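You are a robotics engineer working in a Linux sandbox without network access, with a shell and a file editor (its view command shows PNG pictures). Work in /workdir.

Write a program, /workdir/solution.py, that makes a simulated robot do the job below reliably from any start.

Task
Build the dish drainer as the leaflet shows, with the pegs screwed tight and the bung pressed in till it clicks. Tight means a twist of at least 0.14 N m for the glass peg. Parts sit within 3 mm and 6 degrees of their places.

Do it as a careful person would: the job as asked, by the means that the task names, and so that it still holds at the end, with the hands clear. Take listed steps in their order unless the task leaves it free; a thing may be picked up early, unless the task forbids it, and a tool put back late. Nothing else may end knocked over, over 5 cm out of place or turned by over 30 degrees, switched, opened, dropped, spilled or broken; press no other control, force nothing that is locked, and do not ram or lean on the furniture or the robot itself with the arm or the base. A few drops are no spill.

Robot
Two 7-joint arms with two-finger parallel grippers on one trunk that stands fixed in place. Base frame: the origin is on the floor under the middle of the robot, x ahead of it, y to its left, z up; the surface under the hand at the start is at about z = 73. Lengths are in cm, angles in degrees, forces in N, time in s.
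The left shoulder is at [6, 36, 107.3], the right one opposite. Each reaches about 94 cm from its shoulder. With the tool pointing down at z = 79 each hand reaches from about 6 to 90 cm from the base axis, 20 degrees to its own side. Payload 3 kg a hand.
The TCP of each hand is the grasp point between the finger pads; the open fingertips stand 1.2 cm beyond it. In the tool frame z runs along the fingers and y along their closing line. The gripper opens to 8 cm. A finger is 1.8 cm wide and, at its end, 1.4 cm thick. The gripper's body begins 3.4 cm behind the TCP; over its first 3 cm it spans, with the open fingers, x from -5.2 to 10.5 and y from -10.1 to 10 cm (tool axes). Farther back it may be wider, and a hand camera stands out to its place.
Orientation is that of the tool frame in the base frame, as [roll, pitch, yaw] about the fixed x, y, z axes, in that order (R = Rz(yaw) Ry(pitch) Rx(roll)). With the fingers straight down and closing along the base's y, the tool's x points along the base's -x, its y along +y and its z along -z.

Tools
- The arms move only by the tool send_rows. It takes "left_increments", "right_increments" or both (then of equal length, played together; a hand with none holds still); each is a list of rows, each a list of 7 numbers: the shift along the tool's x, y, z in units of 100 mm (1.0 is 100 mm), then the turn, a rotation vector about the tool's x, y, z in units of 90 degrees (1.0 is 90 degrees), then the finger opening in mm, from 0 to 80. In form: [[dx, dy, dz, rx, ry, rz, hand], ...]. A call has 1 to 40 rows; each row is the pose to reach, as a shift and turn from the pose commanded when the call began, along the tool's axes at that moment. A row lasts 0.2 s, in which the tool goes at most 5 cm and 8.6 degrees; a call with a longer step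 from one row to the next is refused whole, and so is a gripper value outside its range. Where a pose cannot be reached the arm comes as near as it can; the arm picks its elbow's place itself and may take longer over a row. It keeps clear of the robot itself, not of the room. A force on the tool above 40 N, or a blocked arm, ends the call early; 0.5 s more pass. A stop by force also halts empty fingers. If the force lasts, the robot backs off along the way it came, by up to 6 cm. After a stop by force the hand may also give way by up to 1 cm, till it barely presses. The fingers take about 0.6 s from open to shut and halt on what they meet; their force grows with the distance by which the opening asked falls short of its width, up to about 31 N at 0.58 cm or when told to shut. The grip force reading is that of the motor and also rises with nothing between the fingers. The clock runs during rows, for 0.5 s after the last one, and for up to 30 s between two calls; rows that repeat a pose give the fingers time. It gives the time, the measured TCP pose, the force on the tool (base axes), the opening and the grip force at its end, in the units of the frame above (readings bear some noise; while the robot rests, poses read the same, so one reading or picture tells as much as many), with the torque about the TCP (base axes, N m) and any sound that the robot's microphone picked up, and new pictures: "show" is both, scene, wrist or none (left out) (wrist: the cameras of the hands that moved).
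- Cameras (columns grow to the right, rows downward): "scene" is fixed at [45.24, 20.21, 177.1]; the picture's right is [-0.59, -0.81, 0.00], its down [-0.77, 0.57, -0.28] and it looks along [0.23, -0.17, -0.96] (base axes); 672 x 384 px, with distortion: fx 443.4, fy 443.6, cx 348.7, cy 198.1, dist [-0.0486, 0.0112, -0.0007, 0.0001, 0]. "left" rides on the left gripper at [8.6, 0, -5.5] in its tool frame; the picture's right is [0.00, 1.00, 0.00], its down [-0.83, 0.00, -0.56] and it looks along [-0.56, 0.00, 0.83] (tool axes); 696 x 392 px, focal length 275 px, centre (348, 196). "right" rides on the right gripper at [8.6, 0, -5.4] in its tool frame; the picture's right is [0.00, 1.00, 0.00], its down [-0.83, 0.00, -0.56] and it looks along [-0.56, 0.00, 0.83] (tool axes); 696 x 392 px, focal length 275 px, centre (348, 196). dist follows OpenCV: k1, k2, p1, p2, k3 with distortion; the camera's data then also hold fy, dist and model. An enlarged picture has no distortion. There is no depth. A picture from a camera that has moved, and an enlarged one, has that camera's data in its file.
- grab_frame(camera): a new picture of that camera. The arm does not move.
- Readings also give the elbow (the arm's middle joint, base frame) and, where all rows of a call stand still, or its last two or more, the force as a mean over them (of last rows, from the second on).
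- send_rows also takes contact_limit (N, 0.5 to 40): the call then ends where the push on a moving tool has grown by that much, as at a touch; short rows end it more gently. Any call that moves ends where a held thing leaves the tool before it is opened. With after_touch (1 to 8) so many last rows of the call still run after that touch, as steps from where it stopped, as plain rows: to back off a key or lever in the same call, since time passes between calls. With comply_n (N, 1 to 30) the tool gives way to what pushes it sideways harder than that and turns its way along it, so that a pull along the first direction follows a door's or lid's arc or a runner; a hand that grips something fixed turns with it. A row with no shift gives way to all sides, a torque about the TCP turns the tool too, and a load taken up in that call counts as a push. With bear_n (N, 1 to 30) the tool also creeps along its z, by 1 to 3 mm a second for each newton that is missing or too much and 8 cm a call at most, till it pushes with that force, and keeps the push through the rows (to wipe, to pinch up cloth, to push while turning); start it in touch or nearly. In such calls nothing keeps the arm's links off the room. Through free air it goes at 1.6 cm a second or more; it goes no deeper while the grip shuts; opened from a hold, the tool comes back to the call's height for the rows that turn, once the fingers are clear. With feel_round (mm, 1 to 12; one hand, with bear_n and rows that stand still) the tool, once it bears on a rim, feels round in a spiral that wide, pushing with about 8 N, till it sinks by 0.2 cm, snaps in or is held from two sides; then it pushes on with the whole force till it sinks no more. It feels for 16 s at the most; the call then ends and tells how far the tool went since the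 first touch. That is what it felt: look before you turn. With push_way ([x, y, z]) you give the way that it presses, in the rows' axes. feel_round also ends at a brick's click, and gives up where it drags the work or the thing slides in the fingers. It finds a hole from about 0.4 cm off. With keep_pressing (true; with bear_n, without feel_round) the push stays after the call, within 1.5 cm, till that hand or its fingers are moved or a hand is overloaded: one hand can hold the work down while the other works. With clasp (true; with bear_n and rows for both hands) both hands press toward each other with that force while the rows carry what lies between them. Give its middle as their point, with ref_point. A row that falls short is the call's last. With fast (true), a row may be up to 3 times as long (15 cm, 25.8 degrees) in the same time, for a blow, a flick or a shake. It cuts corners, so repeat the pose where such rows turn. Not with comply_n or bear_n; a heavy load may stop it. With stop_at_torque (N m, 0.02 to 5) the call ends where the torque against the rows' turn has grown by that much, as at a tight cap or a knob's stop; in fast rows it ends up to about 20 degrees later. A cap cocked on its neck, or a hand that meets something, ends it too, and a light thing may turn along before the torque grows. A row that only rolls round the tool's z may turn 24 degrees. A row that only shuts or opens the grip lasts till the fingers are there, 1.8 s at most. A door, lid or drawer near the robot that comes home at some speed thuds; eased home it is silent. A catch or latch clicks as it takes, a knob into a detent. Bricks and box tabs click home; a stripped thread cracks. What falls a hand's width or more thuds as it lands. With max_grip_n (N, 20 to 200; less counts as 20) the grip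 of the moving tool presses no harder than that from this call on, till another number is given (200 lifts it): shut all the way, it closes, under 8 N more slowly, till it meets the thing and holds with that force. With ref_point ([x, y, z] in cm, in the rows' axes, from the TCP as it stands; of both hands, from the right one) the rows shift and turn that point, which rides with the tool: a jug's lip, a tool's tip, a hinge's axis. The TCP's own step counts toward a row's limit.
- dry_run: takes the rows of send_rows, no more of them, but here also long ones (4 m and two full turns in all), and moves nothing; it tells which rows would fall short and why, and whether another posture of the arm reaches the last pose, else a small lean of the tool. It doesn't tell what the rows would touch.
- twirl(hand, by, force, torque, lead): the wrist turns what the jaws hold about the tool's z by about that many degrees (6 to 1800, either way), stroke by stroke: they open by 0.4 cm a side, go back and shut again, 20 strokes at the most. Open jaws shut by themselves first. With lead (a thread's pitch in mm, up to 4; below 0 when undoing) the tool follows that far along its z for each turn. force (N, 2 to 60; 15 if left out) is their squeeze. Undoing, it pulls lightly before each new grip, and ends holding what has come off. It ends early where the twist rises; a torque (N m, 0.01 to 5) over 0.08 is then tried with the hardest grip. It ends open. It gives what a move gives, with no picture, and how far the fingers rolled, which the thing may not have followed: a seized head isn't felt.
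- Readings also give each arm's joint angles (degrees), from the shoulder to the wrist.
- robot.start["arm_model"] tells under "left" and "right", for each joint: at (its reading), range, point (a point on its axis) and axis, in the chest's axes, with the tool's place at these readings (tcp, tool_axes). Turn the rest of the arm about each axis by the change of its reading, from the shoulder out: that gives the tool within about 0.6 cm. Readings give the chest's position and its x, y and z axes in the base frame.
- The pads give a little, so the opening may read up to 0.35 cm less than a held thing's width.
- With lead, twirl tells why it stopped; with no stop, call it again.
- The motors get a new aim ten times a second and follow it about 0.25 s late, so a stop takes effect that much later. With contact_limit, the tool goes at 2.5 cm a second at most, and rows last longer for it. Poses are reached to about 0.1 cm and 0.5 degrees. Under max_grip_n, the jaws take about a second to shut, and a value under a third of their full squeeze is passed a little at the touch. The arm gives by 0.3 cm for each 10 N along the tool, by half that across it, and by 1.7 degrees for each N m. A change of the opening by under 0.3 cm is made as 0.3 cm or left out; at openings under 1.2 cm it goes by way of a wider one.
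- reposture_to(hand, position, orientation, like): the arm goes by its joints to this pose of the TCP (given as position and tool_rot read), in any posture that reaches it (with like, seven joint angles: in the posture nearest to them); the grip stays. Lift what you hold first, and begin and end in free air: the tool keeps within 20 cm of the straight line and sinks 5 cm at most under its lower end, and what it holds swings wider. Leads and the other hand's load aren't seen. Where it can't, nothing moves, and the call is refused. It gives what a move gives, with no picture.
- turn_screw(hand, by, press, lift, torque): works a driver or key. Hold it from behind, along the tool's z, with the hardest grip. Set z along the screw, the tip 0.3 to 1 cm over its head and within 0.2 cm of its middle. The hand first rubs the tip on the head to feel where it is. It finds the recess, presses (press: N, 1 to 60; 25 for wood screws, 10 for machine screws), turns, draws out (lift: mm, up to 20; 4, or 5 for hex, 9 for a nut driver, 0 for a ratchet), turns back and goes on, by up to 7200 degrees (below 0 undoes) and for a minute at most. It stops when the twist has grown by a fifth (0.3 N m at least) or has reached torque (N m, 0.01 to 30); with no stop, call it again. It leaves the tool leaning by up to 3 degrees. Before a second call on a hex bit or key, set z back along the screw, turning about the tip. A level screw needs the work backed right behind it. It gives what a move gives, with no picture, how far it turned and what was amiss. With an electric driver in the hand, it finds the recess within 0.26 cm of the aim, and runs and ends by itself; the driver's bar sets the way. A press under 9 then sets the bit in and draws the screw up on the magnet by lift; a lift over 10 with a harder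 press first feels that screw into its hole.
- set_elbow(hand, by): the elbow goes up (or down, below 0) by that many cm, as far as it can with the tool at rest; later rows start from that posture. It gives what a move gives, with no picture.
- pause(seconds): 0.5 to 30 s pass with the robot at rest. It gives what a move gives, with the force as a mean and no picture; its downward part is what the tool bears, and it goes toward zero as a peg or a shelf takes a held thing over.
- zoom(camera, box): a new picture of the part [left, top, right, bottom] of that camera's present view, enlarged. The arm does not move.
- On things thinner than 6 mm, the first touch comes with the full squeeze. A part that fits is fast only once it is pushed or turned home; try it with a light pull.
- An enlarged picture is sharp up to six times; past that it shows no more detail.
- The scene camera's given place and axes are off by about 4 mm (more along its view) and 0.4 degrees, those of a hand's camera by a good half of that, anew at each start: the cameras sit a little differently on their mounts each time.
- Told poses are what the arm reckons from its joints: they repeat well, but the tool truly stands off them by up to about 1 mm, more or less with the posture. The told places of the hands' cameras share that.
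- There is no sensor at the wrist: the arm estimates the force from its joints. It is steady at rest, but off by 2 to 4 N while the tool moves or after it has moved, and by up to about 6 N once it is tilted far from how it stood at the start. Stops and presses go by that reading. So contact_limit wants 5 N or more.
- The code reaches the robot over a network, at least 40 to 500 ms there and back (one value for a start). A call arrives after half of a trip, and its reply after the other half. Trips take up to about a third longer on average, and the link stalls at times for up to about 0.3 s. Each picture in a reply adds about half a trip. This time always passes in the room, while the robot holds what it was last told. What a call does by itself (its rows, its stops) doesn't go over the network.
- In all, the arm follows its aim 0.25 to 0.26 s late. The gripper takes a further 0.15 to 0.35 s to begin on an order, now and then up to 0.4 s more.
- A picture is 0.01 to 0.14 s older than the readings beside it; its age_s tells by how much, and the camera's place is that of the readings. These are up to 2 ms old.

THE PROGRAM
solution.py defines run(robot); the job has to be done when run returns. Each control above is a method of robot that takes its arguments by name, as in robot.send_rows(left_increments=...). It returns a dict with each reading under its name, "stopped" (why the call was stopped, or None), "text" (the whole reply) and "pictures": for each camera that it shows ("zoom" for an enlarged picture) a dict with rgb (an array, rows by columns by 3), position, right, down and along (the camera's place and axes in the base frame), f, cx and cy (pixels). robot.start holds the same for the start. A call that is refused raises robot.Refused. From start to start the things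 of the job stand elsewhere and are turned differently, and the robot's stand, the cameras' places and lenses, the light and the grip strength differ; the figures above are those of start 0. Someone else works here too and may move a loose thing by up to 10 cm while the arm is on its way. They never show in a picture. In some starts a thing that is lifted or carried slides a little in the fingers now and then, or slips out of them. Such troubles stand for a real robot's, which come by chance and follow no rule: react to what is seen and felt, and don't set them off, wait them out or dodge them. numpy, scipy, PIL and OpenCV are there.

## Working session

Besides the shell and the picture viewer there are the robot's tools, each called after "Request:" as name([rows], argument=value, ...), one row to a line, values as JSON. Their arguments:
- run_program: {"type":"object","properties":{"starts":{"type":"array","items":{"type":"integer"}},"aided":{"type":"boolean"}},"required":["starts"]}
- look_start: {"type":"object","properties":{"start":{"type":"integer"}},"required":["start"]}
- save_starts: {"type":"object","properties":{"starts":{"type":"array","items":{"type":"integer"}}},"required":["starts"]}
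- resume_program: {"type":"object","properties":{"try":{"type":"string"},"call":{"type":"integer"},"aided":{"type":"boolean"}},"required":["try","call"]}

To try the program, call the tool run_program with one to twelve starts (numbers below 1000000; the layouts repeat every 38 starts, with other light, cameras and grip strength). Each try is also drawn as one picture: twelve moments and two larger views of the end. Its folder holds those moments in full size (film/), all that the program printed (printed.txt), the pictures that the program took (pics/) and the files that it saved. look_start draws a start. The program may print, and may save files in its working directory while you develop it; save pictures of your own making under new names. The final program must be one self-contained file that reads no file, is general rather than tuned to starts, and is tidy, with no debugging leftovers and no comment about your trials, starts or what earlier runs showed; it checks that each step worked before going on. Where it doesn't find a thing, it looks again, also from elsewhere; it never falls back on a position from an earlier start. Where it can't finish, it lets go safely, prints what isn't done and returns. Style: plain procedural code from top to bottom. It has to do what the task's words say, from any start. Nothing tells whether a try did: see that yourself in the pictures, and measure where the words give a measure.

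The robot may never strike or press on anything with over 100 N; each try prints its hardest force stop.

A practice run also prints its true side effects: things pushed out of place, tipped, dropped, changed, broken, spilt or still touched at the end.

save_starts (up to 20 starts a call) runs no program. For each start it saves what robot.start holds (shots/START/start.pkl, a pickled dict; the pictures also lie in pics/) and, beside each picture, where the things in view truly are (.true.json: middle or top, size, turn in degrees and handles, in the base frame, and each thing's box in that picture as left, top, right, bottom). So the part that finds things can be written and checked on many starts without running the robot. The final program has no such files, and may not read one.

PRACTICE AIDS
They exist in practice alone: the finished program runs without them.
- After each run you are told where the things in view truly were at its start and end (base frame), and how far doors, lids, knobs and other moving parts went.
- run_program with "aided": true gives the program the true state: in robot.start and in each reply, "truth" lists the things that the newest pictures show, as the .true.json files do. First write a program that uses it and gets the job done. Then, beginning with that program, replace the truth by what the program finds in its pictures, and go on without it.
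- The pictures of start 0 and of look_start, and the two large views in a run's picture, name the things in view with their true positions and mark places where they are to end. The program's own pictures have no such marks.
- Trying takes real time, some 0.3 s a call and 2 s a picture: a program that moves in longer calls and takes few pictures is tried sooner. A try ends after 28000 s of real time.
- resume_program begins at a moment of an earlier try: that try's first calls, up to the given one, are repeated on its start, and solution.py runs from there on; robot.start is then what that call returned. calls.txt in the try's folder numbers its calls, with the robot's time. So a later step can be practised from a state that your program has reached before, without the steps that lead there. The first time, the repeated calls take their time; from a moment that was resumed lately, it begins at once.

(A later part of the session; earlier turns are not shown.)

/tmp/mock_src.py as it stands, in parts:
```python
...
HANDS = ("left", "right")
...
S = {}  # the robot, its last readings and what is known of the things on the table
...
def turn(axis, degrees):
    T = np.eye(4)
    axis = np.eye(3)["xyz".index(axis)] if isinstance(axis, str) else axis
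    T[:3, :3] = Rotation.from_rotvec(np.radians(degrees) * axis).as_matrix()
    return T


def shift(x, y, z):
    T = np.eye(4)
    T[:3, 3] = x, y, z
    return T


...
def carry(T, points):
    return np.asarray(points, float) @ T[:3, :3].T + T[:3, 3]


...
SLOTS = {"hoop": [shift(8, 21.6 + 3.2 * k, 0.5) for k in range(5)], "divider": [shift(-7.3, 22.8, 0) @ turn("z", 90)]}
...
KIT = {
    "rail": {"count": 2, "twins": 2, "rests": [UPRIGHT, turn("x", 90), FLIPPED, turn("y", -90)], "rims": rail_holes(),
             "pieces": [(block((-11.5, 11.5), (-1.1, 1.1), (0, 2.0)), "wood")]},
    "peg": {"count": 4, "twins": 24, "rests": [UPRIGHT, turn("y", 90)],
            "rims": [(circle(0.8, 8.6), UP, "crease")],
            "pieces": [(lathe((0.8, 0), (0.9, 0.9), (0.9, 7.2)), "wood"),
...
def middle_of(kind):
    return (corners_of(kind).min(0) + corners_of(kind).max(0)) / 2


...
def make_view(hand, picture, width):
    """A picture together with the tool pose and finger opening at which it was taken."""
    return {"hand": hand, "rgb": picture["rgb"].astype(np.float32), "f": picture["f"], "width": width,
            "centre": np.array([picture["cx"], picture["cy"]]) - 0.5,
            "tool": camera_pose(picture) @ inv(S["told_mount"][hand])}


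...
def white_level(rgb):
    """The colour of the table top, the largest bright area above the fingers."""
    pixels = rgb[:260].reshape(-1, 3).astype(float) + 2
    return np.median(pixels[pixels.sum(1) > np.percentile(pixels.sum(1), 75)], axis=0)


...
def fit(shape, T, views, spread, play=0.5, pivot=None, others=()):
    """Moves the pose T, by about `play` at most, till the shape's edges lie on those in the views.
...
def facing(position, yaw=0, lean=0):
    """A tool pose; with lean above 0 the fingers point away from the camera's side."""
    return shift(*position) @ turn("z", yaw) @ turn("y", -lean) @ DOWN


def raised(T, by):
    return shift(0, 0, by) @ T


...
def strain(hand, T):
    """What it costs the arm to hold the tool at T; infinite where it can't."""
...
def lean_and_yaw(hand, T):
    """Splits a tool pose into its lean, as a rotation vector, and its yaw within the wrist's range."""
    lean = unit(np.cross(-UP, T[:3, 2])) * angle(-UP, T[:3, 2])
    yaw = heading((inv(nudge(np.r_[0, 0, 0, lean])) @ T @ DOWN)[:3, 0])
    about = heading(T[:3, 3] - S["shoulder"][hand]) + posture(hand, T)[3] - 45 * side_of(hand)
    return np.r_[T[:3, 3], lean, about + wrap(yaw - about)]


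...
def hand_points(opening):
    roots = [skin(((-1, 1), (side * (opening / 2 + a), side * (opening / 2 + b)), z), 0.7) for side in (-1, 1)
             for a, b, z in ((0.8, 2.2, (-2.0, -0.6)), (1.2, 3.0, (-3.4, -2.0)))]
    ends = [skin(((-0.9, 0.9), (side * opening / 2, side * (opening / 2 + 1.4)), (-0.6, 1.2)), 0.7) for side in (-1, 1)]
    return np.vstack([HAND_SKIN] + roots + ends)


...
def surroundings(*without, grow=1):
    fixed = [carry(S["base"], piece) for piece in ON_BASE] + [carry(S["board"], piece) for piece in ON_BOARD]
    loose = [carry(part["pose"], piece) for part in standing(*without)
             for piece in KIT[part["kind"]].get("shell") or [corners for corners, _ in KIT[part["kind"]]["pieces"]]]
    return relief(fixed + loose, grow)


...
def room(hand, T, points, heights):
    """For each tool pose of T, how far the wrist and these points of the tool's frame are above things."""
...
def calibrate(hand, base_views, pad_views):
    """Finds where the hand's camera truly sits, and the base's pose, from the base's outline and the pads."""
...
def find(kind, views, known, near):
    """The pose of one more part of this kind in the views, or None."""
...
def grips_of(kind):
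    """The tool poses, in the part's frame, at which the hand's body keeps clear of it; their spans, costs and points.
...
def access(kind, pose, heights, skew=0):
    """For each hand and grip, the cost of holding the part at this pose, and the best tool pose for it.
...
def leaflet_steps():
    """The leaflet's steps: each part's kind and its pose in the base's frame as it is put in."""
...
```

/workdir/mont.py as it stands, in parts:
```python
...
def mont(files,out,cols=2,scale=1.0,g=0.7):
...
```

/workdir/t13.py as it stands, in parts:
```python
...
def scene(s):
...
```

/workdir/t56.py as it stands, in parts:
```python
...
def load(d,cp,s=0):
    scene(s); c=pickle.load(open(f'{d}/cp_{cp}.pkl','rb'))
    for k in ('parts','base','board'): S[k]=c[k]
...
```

```bash
cd /workdir && cat > t71.py <<'E'
from t13 import *
def setup():
    scene(2)   # any Bx=76.5 start for the arm model
    B=shift(76.5,8.5,74); S['board']=B; S['base']=shift(71.8,9.0,74); base=S['base']; S['mapped']=True
    P=[]
    for kind,goal in leaflet_steps()[:10]:
        P.append({'kind':kind,'pose':base@raised(goal,-.4*(kind=='peg')),'fitted':True,'sure':True})
    P.append({'kind':'holder','pose':shift(69.7,48.5,73.7)@turn('z',46+90),'fitted':False,'sure':True})
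    P.append({'kind':'divider','pose':B@SLOTS['divider'][0],'fitted':False,'sure':True})
    P.append({'kind':'bung','pose':shift(88.8,-29.3,74),'fitted':False,'sure':True})
    S['parts']=P
if __name__=='__main__':
    setup(); S['white']['left']=white_level(geo.load('runs/025_start380021/pics/000_left.png')['rgb'])
    V=[make_view('left',geo.load(f'runs/025_start380021/pics/{n}_zoom.png'),8.) for n in (363,365,367)]
    known=S['parts']+[{'kind':'hoop','pose':S['board']@SLOTS['hoop'][k]} for k in (2,4)]
    T=find('hoop',V,known,(90,32,10)); print(T); np.save('/tmp/h.npy',T)
    p={'kind':'hoop','pose':T,'fitted':False,'sure':True}; S['parts'].append(p)
    print(carry(T,[(5.5,0,0),(5.5,0,6.2),(0,0,8.23),(-5.5,0,6.2),(-5.5,0,0)]))
    for skew in (0,10,-10,20,-20,30,-30,40,-40):
        cost,tools=access('hoop',T,surroundings(p),skew); G,sp,gc,pt=grips_of('hoop'); tot=cost+gc
        h,g=np.unravel_index(np.argmin(tot),tot.shape)
        print(skew,np.isfinite(tot).sum(),tot[h,g],HANDS[h],pt[g],lean_and_yaw(HANDS[h],tools[h,g]))
E
python3 t71.py
```

```text
find hoop 1.34 [91.23 32.07 73.4 ] [ 0.55 -0.83  0.01] yaw 33.6
[[ 0.83  0.04  0.55 88.87]
 [ 0.55  0.04 -0.83 35.61]
 [-0.05  1.    0.01 73.34]
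 [ 0.    0.    0.    1.  ]]
[[93.45 38.65 73.05]
 [96.88 33.49 73.14]
 [93.43 28.76 73.45]
 [87.73 27.41 73.71]
 [84.29 32.58 73.62]]
0 0 inf left [-2.    0.    8.23] [92.04 27.56 73.55 29.58 86.23 -0.   68.24]
10 0 inf left [-2.    0.    8.23] [92.06 27.61 73.55 14.16 90.05 -0.   78.24]
-10 0 inf left [-2.    0.    8.23] [92.02 27.51 73.55 44.1  79.78 -0.   58.24]
20 0 inf left [-2.    0.    8.23] [92.06 27.66 73.55 -1.7  91.14  0.   88.24]
-20 0 inf left [-2.    0.    8.23] [91.99 27.47 73.55 57.29 70.91 -0.   48.24]
30 0 inf left [-2.    0.    8.23] [ 92.06  27.71  73.55 -17.5   89.46   0.    98.24]
-30 0 inf left [-2.    0.    8.23] [91.96 27.43 73.55 68.73 59.89 -0.   38.24]
40 0 inf left [-2.    0.    8.23] [ 92.04  27.76  73.55 -32.77  85.07   0.   108.24]
-40 0 inf left [-2.    0.    8.23] [91.92 27.4  73.55 78.08 47.04 -0.   28.24]
```

```bash
cd /workdir && cat > t72.py <<'E'
from t71 import *
setup(); T0=np.load('/tmp/h.npy')
for dz,tilt in ((0.7,0),(0.9,0),(1.1,8)):
    c=carry(T0,middle_of('hoop')); T=shift(*c)@shift(0,0,dz)@turn('y',tilt)@shift(*-c)@T0
    p={'kind':'hoop','pose':T,'fitted':False,'sure':True}; S['parts'].append(p)
    print(carry(T,[(5.5,0,0),(5.5,0,6.2),(0,0,8.23),(-5.5,0,6.2),(-5.5,0,0)])[:,2])
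    for skew in (0,10,-10,20,-20,30,-30,40,-40):
        cost,tools=access('hoop',T,surroundings(p),skew); G,sp,gc,pt=grips_of('hoop'); tot=cost+gc
        h,g=np.unravel_index(np.argmin(tot),tot.shape)
        print(skew,np.isfinite(tot).sum(),'%.1f'%tot[h,g],HANDS[h],pt[g],lean_and_yaw(HANDS[h],tools[h,g]))
    S['parts'].pop()
# raw reach at the near leg
H=surroundings()
for pt in carry(T,[(-5.5,0,z) for z in (0.5,2,4,6)]+[(-4.9,0,7.6),(-3,0,8.23)]):
    best=[]
    for lean in range(0,56,5):
      for az in range(-60,61,15):
        for yaw in range(-180,180,15):
            ax=np.array([np.sin(np.radians(az)),-np.cos(np.radians(az)),0])
            A=shift(*pt)@turn(ax,lean)@facing((0,0,0),yaw)@shift(0,0,-1.0); best.append((A,lean,az,yaw))
    A=np.array([b[0] for b in best]); st=strain('left',A); ok=np.isfinite(st); fr=np.full(len(A),-9.); fr[ok]=room('left',A[ok],hand_points(1.6),H)
    k=np.argmin(np.where(fr>0.0,st,np.inf)); print(pt,ok.sum(),(fr>0).sum(),'min lean',min([b[1] for b,o in zip(best,ok) if o],default=None),best[k][1:],st[k],fr[k])
E
python3 t72.py
```

```text
[73.75 73.84 74.15 74.41 74.32]
0 0 inf left [-2.    0.    8.23] [92.04 27.56 74.25 29.58 86.23 -0.   68.24]
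10 0 inf left [-2.    0.    8.23] [92.06 27.61 74.25 14.16 90.05 -0.   78.24]
-10 0 inf left [-2.    0.    8.23] [92.02 27.51 74.25 44.1  79.78 -0.   58.24]
20 0 inf left [-2.    0.    8.23] [92.06 27.66 74.25 -1.7  91.14  0.   88.24]
-20 0 inf left [-2.    0.    8.23] [91.99 27.47 74.25 57.29 70.91 -0.   48.24]
30 0 inf left [-2.    0.    8.23] [ 92.06  27.71  74.25 -17.5   89.46   0.    98.24]
-30 0 inf left [-2.    0.    8.23] [91.96 27.43 74.25 68.73 59.89 -0.   38.24]
40 2 17.1 left [-5.5  0.   1.2] [ 84.96  31.64  75.43  -3.05   0.07   0.   -16.4 ]
-40 0 inf left [-2.    0.    8.23] [91.92 27.4  74.25 78.08 47.04 -0.   28.24]
[73.95 74.04 74.35 74.61 74.52]
0 6 14.7 left [-5.5  0.   1.2] [ 84.84  31.86  75.59 -14.76  -6.35   0.   -56.02]
10 8 14.2 left [-5.5  0.   1.2] [ 84.79  31.83  75.59 -13.43  -8.81   0.   -46.02]
-10 6 15.6 left [-5.5  0.   1.2] [ 84.89  31.87  75.59 -15.63  -3.69   0.   -66.02]
20 4 14.1 left [-5.5  0.   1.2] [ 84.86  31.72  75.62  -7.28  -4.94   0.   -36.21]
-20 4 17.4 left [-5.5  0.   1.2] [ 84.94  31.88  75.59 -16.04  -0.92   0.   -76.02]
30 4 13.7 left [-5.5  0.   1.2] [ 84.84  31.7   75.62  -6.31  -6.13   0.   -26.21]
-30 0 inf left [-2.    0.    8.23] [91.96 27.43 74.45 68.73 59.89 -0.   38.24]
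40 4 14.3 left [-5.5  0.   3.3] [ 85.98  29.93  75.65  -5.15  -7.14   0.   -16.21]
-40 0 inf left [-2.    0.    8.23] [91.92 27.4  74.45 78.08 47.04 -0.   28.24]
[73.85 73.46 74.24 75.29 75.68]
0 6 14.3 left [-5.5  0.   1.2] [ 84.91  32.07  76.58 -26.89  -7.43   0.   -53.69]
10 10 13.7 left [-5.5  0.   1.2] [ 84.93  31.95  76.63 -20.02  -6.51   0.   -44.34]
-10 8 16.4 left [-5.5  0.   1.2] [ 85.    32.09  76.58 -27.77  -2.65   0.   -63.69]
20 16 13.2 left [-5.5  0.   1.2] [ 84.87  31.93  76.63 -18.58  -9.88   0.   -34.34]
-20 0 inf left [-2.    0.    8.23] [92.01 27.47 74.53 62.34 76.55 -0.   45.4 ]
30 10 13.1 left [-5.5  0.   1.2] [ 84.94  31.83  76.67 -13.49  -6.09   0.   -24.98]
-30 0 inf left [-2.    0.    8.23] [91.97 27.43 74.53 74.69 64.56 -0.   35.4 ]
40 8 12.7 left [-5.5  0.   1.2] [ 84.89  31.81  76.67 -12.23  -8.34   0.   -14.98]
-40 0 inf left [-2.    0.    8.23] [91.93 27.4  74.53 84.76 50.61 -0.   25.4 ]
[84.67 32.16 75.65] 1892 815 min lean 0 (10, 0, 0) 0.02800328820784881 1.2970809936523438
[85.49 30.91 75.56] 1712 567 min lean 5 (15, 0, 0) 0.048240508029995244 1.1292953491210938
[86.59 29.25 75.43] 1595 190 min lean 5 (15, 0, 0) 0.06027437588677362 1.0027542114257812
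[87.69 27.58 75.3 ] 1479 104 min lean 10 (20, 15, 0) 0.293658183652744 0.5075531005859375
[89.06 26.58 75.1 ] 1141 14 min lean 15 (20, 15, -105) 1.8130384538953737 0.1076202392578125
[90.96 27.1  74.74] 713 0 min lean 25 (0, -60, -180) inf -9.0
```

```bash
cd /workdir && cat > t73.py <<'E'
from t71 import *
D='runs/025_start380021/pics/'
setup()
F=sorted(glob.glob(D+'*_zoom.png'))
P=[geo.load(f) for f in F]
print([(f[-12:-9],round(p['f'])) for f,p in zip(F[:22],P)])
p0=geo.load(D+'000_left.png'); S['white']['left']=white_level(p0['rgb'])
i=[k for k,p in enumerate(P[:22]) if 1000<p['f']<1100][2]
print(i)
base=S['base']; S['base']=S['board']
V=lambda k,w=8.:make_view('left',P[k],w)
print(calibrate('left',[V(i-2),V(i-1),V(i+2)],[V(i),V(i+1),V(i+3,4.0)]))
S['base']=base
pickle.dump(S['mount']['left'],open('/tmp/mount.pkl','wb'))
V=[make_view('left',geo.load(D+f'{n}_zoom.png'),8.) for n in (363,365,367)]
known=S['parts']+[{'kind':'hoop','pose':S['board']@SLOTS['hoop'][k]} for k in (2,4)]
S['verbose']=1
T=find('hoop',V,known,(90,32,10)); np.save('/tmp/h2.npy',T)
p={'kind':'hoop','pose':T,'fitted':False,'sure':True}; S['parts'].append(p)
print(carry(T,[(5.5,0,0),(5.5,0,6.2),(0,0,8.23),(-5.5,0,6.2),(-5.5,0,0)]))
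for skew in (0,10,-10,20,-20,30,-30,40,-40):
    cost,tools=access('hoop',T,surroundings(p),skew); G,sp,gc,pt=grips_of('hoop'); tot=cost+gc
    h,g=np.unravel_index(np.argmin(tot),tot.shape)
    print(skew,np.isfinite(tot).sum(),tot[h,g],HANDS[h],pt[g],lean_and_yaw(HANDS[h],tools[h,g]))
for v in V:
    v.pop('dbg',None)
fit(KIT['hoop'],T,V,(1e-4,)*6,0.1); mont.mont([v['dbg'] for v in V],'/tmp/m.png',2,1.0,0)
E
python3 t73.py
```

```text
[('003', 275), ('007', 358), ('009', 358), ('010', 981), ('011', 981), ('014', 358), ('016', 737), ('018', 283), ('021', 275), ('025', 275), ('033', 358), ('036', 358), ('037', 981), ('038', 981), ('042', 358), ('044', 737), ('048', 275), ('050', 275), ('052', 275), ('061', 275), ('065', 316), ('072', 283)]Traceback (most recent call last):
  File "/workdir/t73.py", line 8, in <module>
    i=[k for k,p in enumerate(P[:22]) if 1000<p['f']<1100][2]
      ~~~~~~~~~~~~~~~~~~~~~~~~~~~~~~~~~~~~~~~~~~~~~~~~~~~~^^^
IndexError: list index out of range
```

View /tmp/m.png

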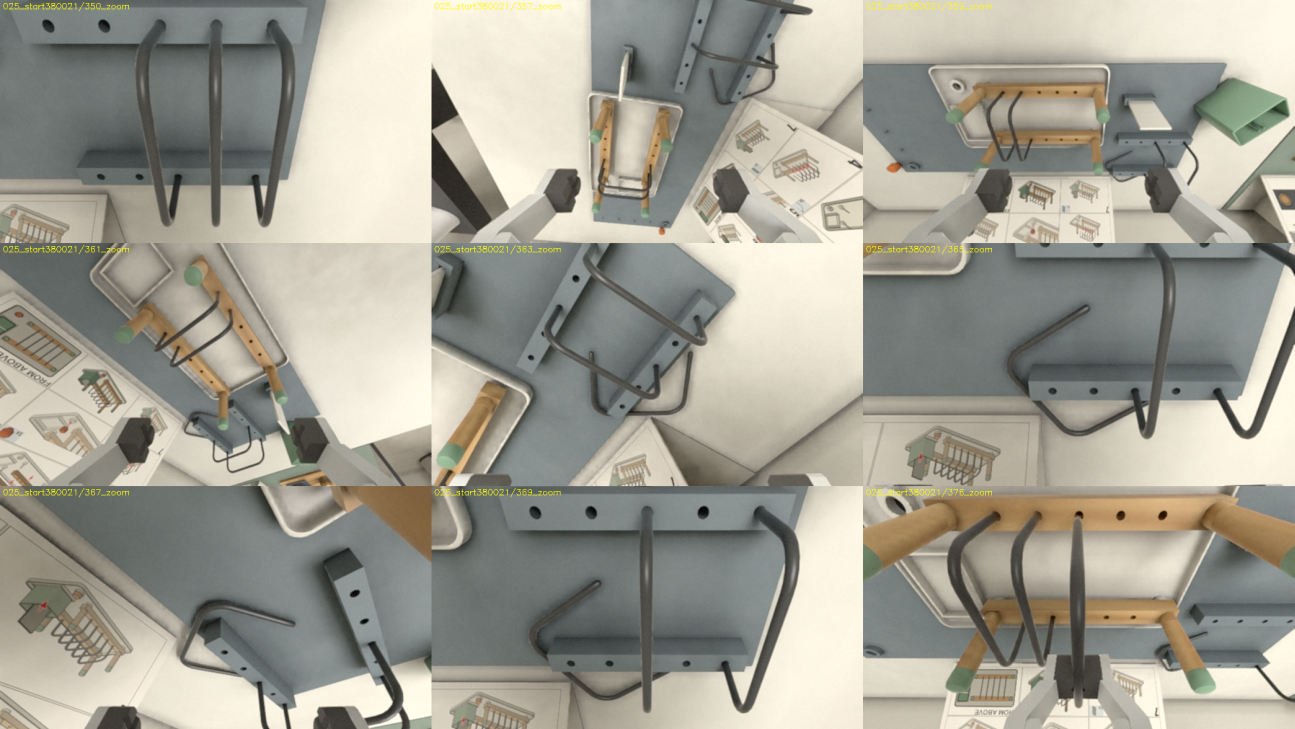

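Request:
save_starts(starts=[380021])

```text
shots/380021: start.pkl, pics/000_scene.true.json, pics/000_right.true.json, pics/000_left.true.json
```

```bash
cd /workdir && sed -i 's/scene(2) /scene(380021) /' t71.py && sed -i 's/1000<p/900<p/' t73.py && python3 t73.py
```

```text
[('003', 275), ('007', 358), ('009', 358), ('010', 981), ('011', 981), ('014', 358), ('016', 737), ('018', 283), ('021', 275), ('025', 275), ('033', 358), ('036', 358), ('037', 981), ('038', 981), ('042', 358), ('044', 737), ('048', 275), ('050', 275), ('052', 275), ('061', 275), ('065', 316), ('072', 283)]
12
calibrated left [ 0.05  0.11  0.21 -0.14 -0.23 -0.07] base [76.5   8.61 74.01 -0.   -0.01  0.15] 0.9779411764705882
(array([[ 1.  , -0.  , -0.  , 76.5 ],
       [ 0.  ,  1.  ,  0.  ,  8.61],
       [ 0.  , -0.  ,  1.  , 74.01],
       [ 0.  ,  0.  ,  0.  ,  1.  ]]), np.float64(0.9779411764705882))
   guess hoop 0.87 0.71 1.51 [91.19 32.05 73.75] [ 0.55 -0.84  0.01]
   guess hoop 0.70 0.71 1.34 [91.19 32.05 73.75] [ 0.55 -0.84  0.01]
find hoop 1.51 [91.19 32.05 73.75] [ 0.55 -0.84  0.01] yaw 33.0
[[93.46 38.61 73.28]
 [96.84 33.41 73.34]
 [93.35 28.72 73.79]
 [87.64 27.44 74.19]
 [84.26 32.63 74.12]]
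0 0 inf left [-2.    0.    8.23] [91.96 27.54 73.93 30.87 86.87 -0.   66.58]
10 0 inf left [-2.    0.    8.23] [91.97 27.59 73.93 15.32 90.91 -0.   76.58]
-10 0 inf left [-2.    0.    8.23] [91.94 27.49 73.93 45.49 80.19 -0.   56.58]
20 0 inf left [-2.    0.    8.23] [91.98 27.64 73.93 -0.7  92.19  0.   86.58]
-20 0 inf left [-2.    0.    8.23] [91.91 27.44 73.93 58.72 71.07 -0.   46.58]
30 0 inf left [-2.    0.    8.23] [ 91.97  27.69  73.93 -16.7   90.66   0.    96.58]
-30 0 inf left [-2.    0.    8.23] [91.87 27.41 73.93 70.17 59.79 -0.   36.58]
40 0 inf left [-2.    0.    8.23] [ 91.96  27.74  73.93 -32.19  86.39   0.   106.58]
-40 0 inf left [-2.    0.    8.23] [91.83 27.38 73.93 79.49 46.7  -0.   26.58]
```

View /tmp/m.png

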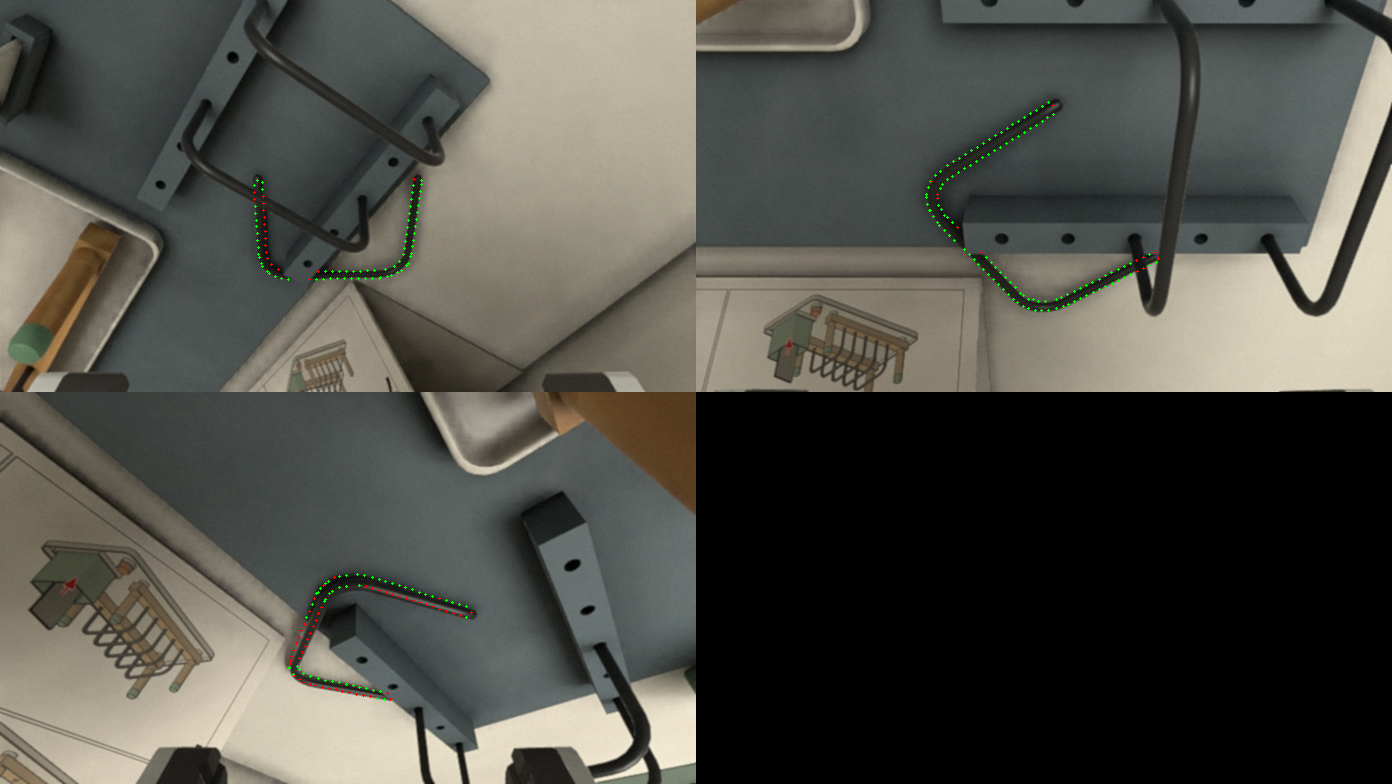

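```bash
cd /workdir && cmp solution.py final_a.py && wc -l solution.py && ls
```

```text
1905 solution.py
build.py
e1.py
e10.py
e11.py
e12.py
e13.py
e14.py
e15.py
e2.py
e3.py
e4.py
e5.py
e6.py
e7.py
e8.py
e9.py
ed.py
efull.py
ev.sh
ev2.sh
ev3.sh
final_a.py
geo.py
lg.sh
lib0.py
lib1.py
lint.py
mock.py
mont.py
pics
runs
shots
solution.py
src
src_021
src_024
start0
t1.py
t10.py
t11.py
t12.py
t13.py
t14.py
t15.py
t16.py
t17.py
t18.py
t19.py
t2.py
t20.py
t21.py
t22.py
t23.py
t24.py
t25.py
t26.py
t27.py
t28.py
t29.py
t3.py
t30.py
t31.py
t32.py
t33.py
t34.py
t35.py
t36.py
t37.py
t38.py
t39.py
t4.py
t40.py
t41.py
t42.py
t43.py
t44.py
t45.py
t46.py
t47.py
t48.py
t49.py
t5.py
t50.py
t51.py
t52.py
t53.py
t54.py
t55.py
t56.py
t57.py
t58.py
t59.py
t6.py
t60.py
t61.py
t62.py
t63.py
t64.py
t65.py
t66.py
t67.py
t7.py
t70.py
t71.py
t72.py
t73.py
t8.py
t9.py
v
```

```bash
cd /workdir && cat src/50_plan.py
```

```text
# ---------------------------------------------------------------- choosing hands and grips

BACK = shift(0, 0, -3.0)  # the last stretch, along the fingers


def meets_body(points):
    """Whether any of these points of the tool's frame is at, or behind, the hand's body."""
    x, y, z = points.T
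    return any(np.any((x > xs[0] - 0.3) & (x < xs[1] + 0.3) & (np.abs(y) < ys[1] + 0.3) & (z < zs[1] + 0.4))
               for xs, ys, zs in HAND_BOXES)


def grips_of(kind):
    """The tool poses, in the part's frame, at which the hand's body keeps clear of it; their spans, costs and points.

    A span is the part's width, the fingers' opening, and how much deeper they go if nothing stops them."""
    if kind not in S["grips"]:
        grips, points = [], filling(kind)
        flips = (0,) if KIT[kind]["twins"] > 2 else (0, 180)
        for point, closing, width, opening, widest, on_pad, cost in HOLDS[kind]:
            for slant, flip, (x, z) in itertools.product(np.arange(-172.5, 181, 7.5), flips, on_pad):
                G = shift(*point) @ closing @ facing((0, 0, 0), flip, slant) @ shift(-x, 0, -z)
                if abs(slant) <= widest and not meets_body(carry(inv(G), points)):
                    span = (width, opening, 0.35 * (on_pad is TIP))
                    grips.append((G, span, cost + min(abs(slant), 60) / 25 + 2 * np.hypot(x, z - 0.3), point))
        S["grips"][kind] = [np.array(column) for column in zip(*grips)]
    return S["grips"][kind]


def access(kind, pose, heights, skew=0):
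    """For each hand and grip, the cost of holding the part at this pose, and the best tool pose for it.

    With a skew the fingers come turned about the vertical, and turn the part as they shut."""
    grips, spans, _, points = grips_of(kind)
    poses = pose @ twins_of(kind)
    tools = turn("z", skew) @ poses[None] @ grips[:, None]
    pivots = np.einsum("tij,gj->gti", poses[:, :3, :3], points) + poses[:, :3, 3]
    tools[..., :3, 3] += pivots - carry(turn("z", skew), pivots)
    costs = np.full((2,) + tools.shape[:2], np.inf)
    for h, hand in enumerate(HANDS):
        steep = (tools[..., 2, 2] < -0.45) & (np.abs(tools[..., 2, 1]) < 0.5)
        T = tools[steep]
        costs[h][steep] = (strain(hand, T) + 0.3 * np.minimum(strain(hand, raised(T @ BACK, 6)), 10)
                           + (np.arccos(np.clip(-T[:, 2, 2], -1, 1)) / 0.6) ** 2)
        for opening in set(spans[:, 1]):
            pick = np.isfinite(costs[h]) & (spans[:, 1:2] == opening)
            if pick.any():
                free = np.minimum(*[room(hand, T, hand_points(opening), heights)
                                    for T in (tools[pick], tools[pick] @ BACK)])
                costs[h][pick] += np.where(free < 0.08, np.inf, 3 * np.maximum(0.5 - free, 0))
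    best = costs.argmin(2)
    return costs.min(2), tools[np.arange(len(grips)), best]


def lay_bys(part, heights):
    """Free poses in which the part can be set down between two grips."""
    kind = part["kind"]
    rests = {"rail": KIT["rail"]["rests"][:1 if part["pose"][2, 2] > 0.7 else 4],  # to roll it, it is stood on end
             "peg": KIT["peg"]["rests"][:1 if part["pose"][2, 2] > 0.7 else 2], "holder": KIT["holder"]["rests"][:3],
             "bung": [turn("y", tilt) for tilt in (0, 10, 90, 105)]}.get(kind, [])  # a tilted bung settles by itself
    level = S["board"][2, 3] - BOARD_THICKNESS
    near, far = (cv2.dilate(heights, np.ones((size, size), np.uint8)) for size in (13, 81))
    spots = [(-21, -8), (-21, 8), (-20, 0), (-20, -16), (-20, 16), (-28, -8), (-28, 8)]
    spots = sorted((carry(S["board"], (x, y, 0)) for x, y in spots), key=lambda spot: level_at(far, spot) > level + 5)
    poses = []
    if kind == "divider" and abs(part["pose"][2, 2]) < 0.7:  # with its top over the board's edge it can be taken aslant
        flat = [S["board"] @ resting(kind, turn("y", -90) @ turn("z", 90), -11.6, y, 0) for y in (-20, -27, 30, 35)]
        return [T for T in flat if headroom(heights, carry(T, filling(kind))) > -0.05]
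    for rest in rests:
        upright = rest[2, 2] > 0.999
        for yaw in range(0, 360, 45) if not upright else (0,) if KIT[kind]["twins"] > 2 else (0, 60, 90, 120):
            here = [resting(kind, turn("z", yaw) @ rest, x, y, level) for x, y, _ in spots]
            free = [T for T in here if level_at(near, carry(T, filling(kind))).max() < level + 0.05]
            poses += free if upright else free[:2]
    return poses


def route(part, goal, heights, detours=True):
    """The first leg of the best way to bring the part to the goal (None: to any lay-by), or None if there is none.

    A leg has the hand, the part's width, the tool poses at which it is taken and left, and the whole way's cost."""
    kind = part["kind"]
    grips, spans, grip_costs, _ = grips_of(kind)
    most = {"bung": 40, "hoop": 20}.get(kind, 0)
    for skew in sorted(range(-most, most + 1, 10), key=abs):
        places, options = [part["pose"]], [access(kind, part["pose"], heights, skew)]
        if np.isfinite(options[0][0]).any():
            break
    else:
        return None
    if goal is not None:  # a peg is turned by the wrist, a hoop is set in with its bar deep between the pads
        unfit = {"peg": np.abs(grips[:, 2, 2]) < 0.999,
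                 "hoop": (spans[:, 2] > 0) & (goal[2, 2] > 0.999)}.get(kind, False)
        cost, tools = access(kind, goal, heights)
        places.append(goal)
        options.append((cost + np.where(unfit, np.inf, grip_costs), tools))
    if goal is None or (detours and (skew or np.min(options[0][0] + options[1][0] + grip_costs) > 5)):
        places += lay_bys(part, heights)
        options += [access(kind, pose, heights) for pose in places[len(options):]]
    costs = np.array([cost + 3 * (k > 1 and 0.1 < abs(places[k][2, 2]) < 0.99) for k, (cost, _) in enumerate(options)])
    legs = np.array([np.min(cost + costs + grip_costs, axis=(1, 2)) for cost in costs]) + 4
    if skew and goal is not None and goal[2, 2] > 0.999:
        legs[0, 1] = np.inf
    to_go = np.where(np.arange(len(places)) == 1, 0, np.inf) if goal is not None else np.zeros(len(places))
    for _ in range(3):
        to_go = np.minimum(to_go, np.min(legs + to_go, axis=1))
    if len(places) < 2 or not np.isfinite(legs[0, 1:] + to_go[1:]).any():
        return None
    k = 1 + np.argmin(legs[0, 1:] + to_go[1:])
    h, g = np.unravel_index(np.argmin(costs[0] + costs[k] + grip_costs), costs[0].shape)
    return {"hand": HANDS[h], "grip": grips[g], "span": spans[g] + (0.007 * abs(skew), 0, 0),
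            "take": options[0][1][h, g], "leave": options[k][1][h, g],
            "last": goal is not None and k == 1, "cost": legs[0, k] + to_go[k]}
```

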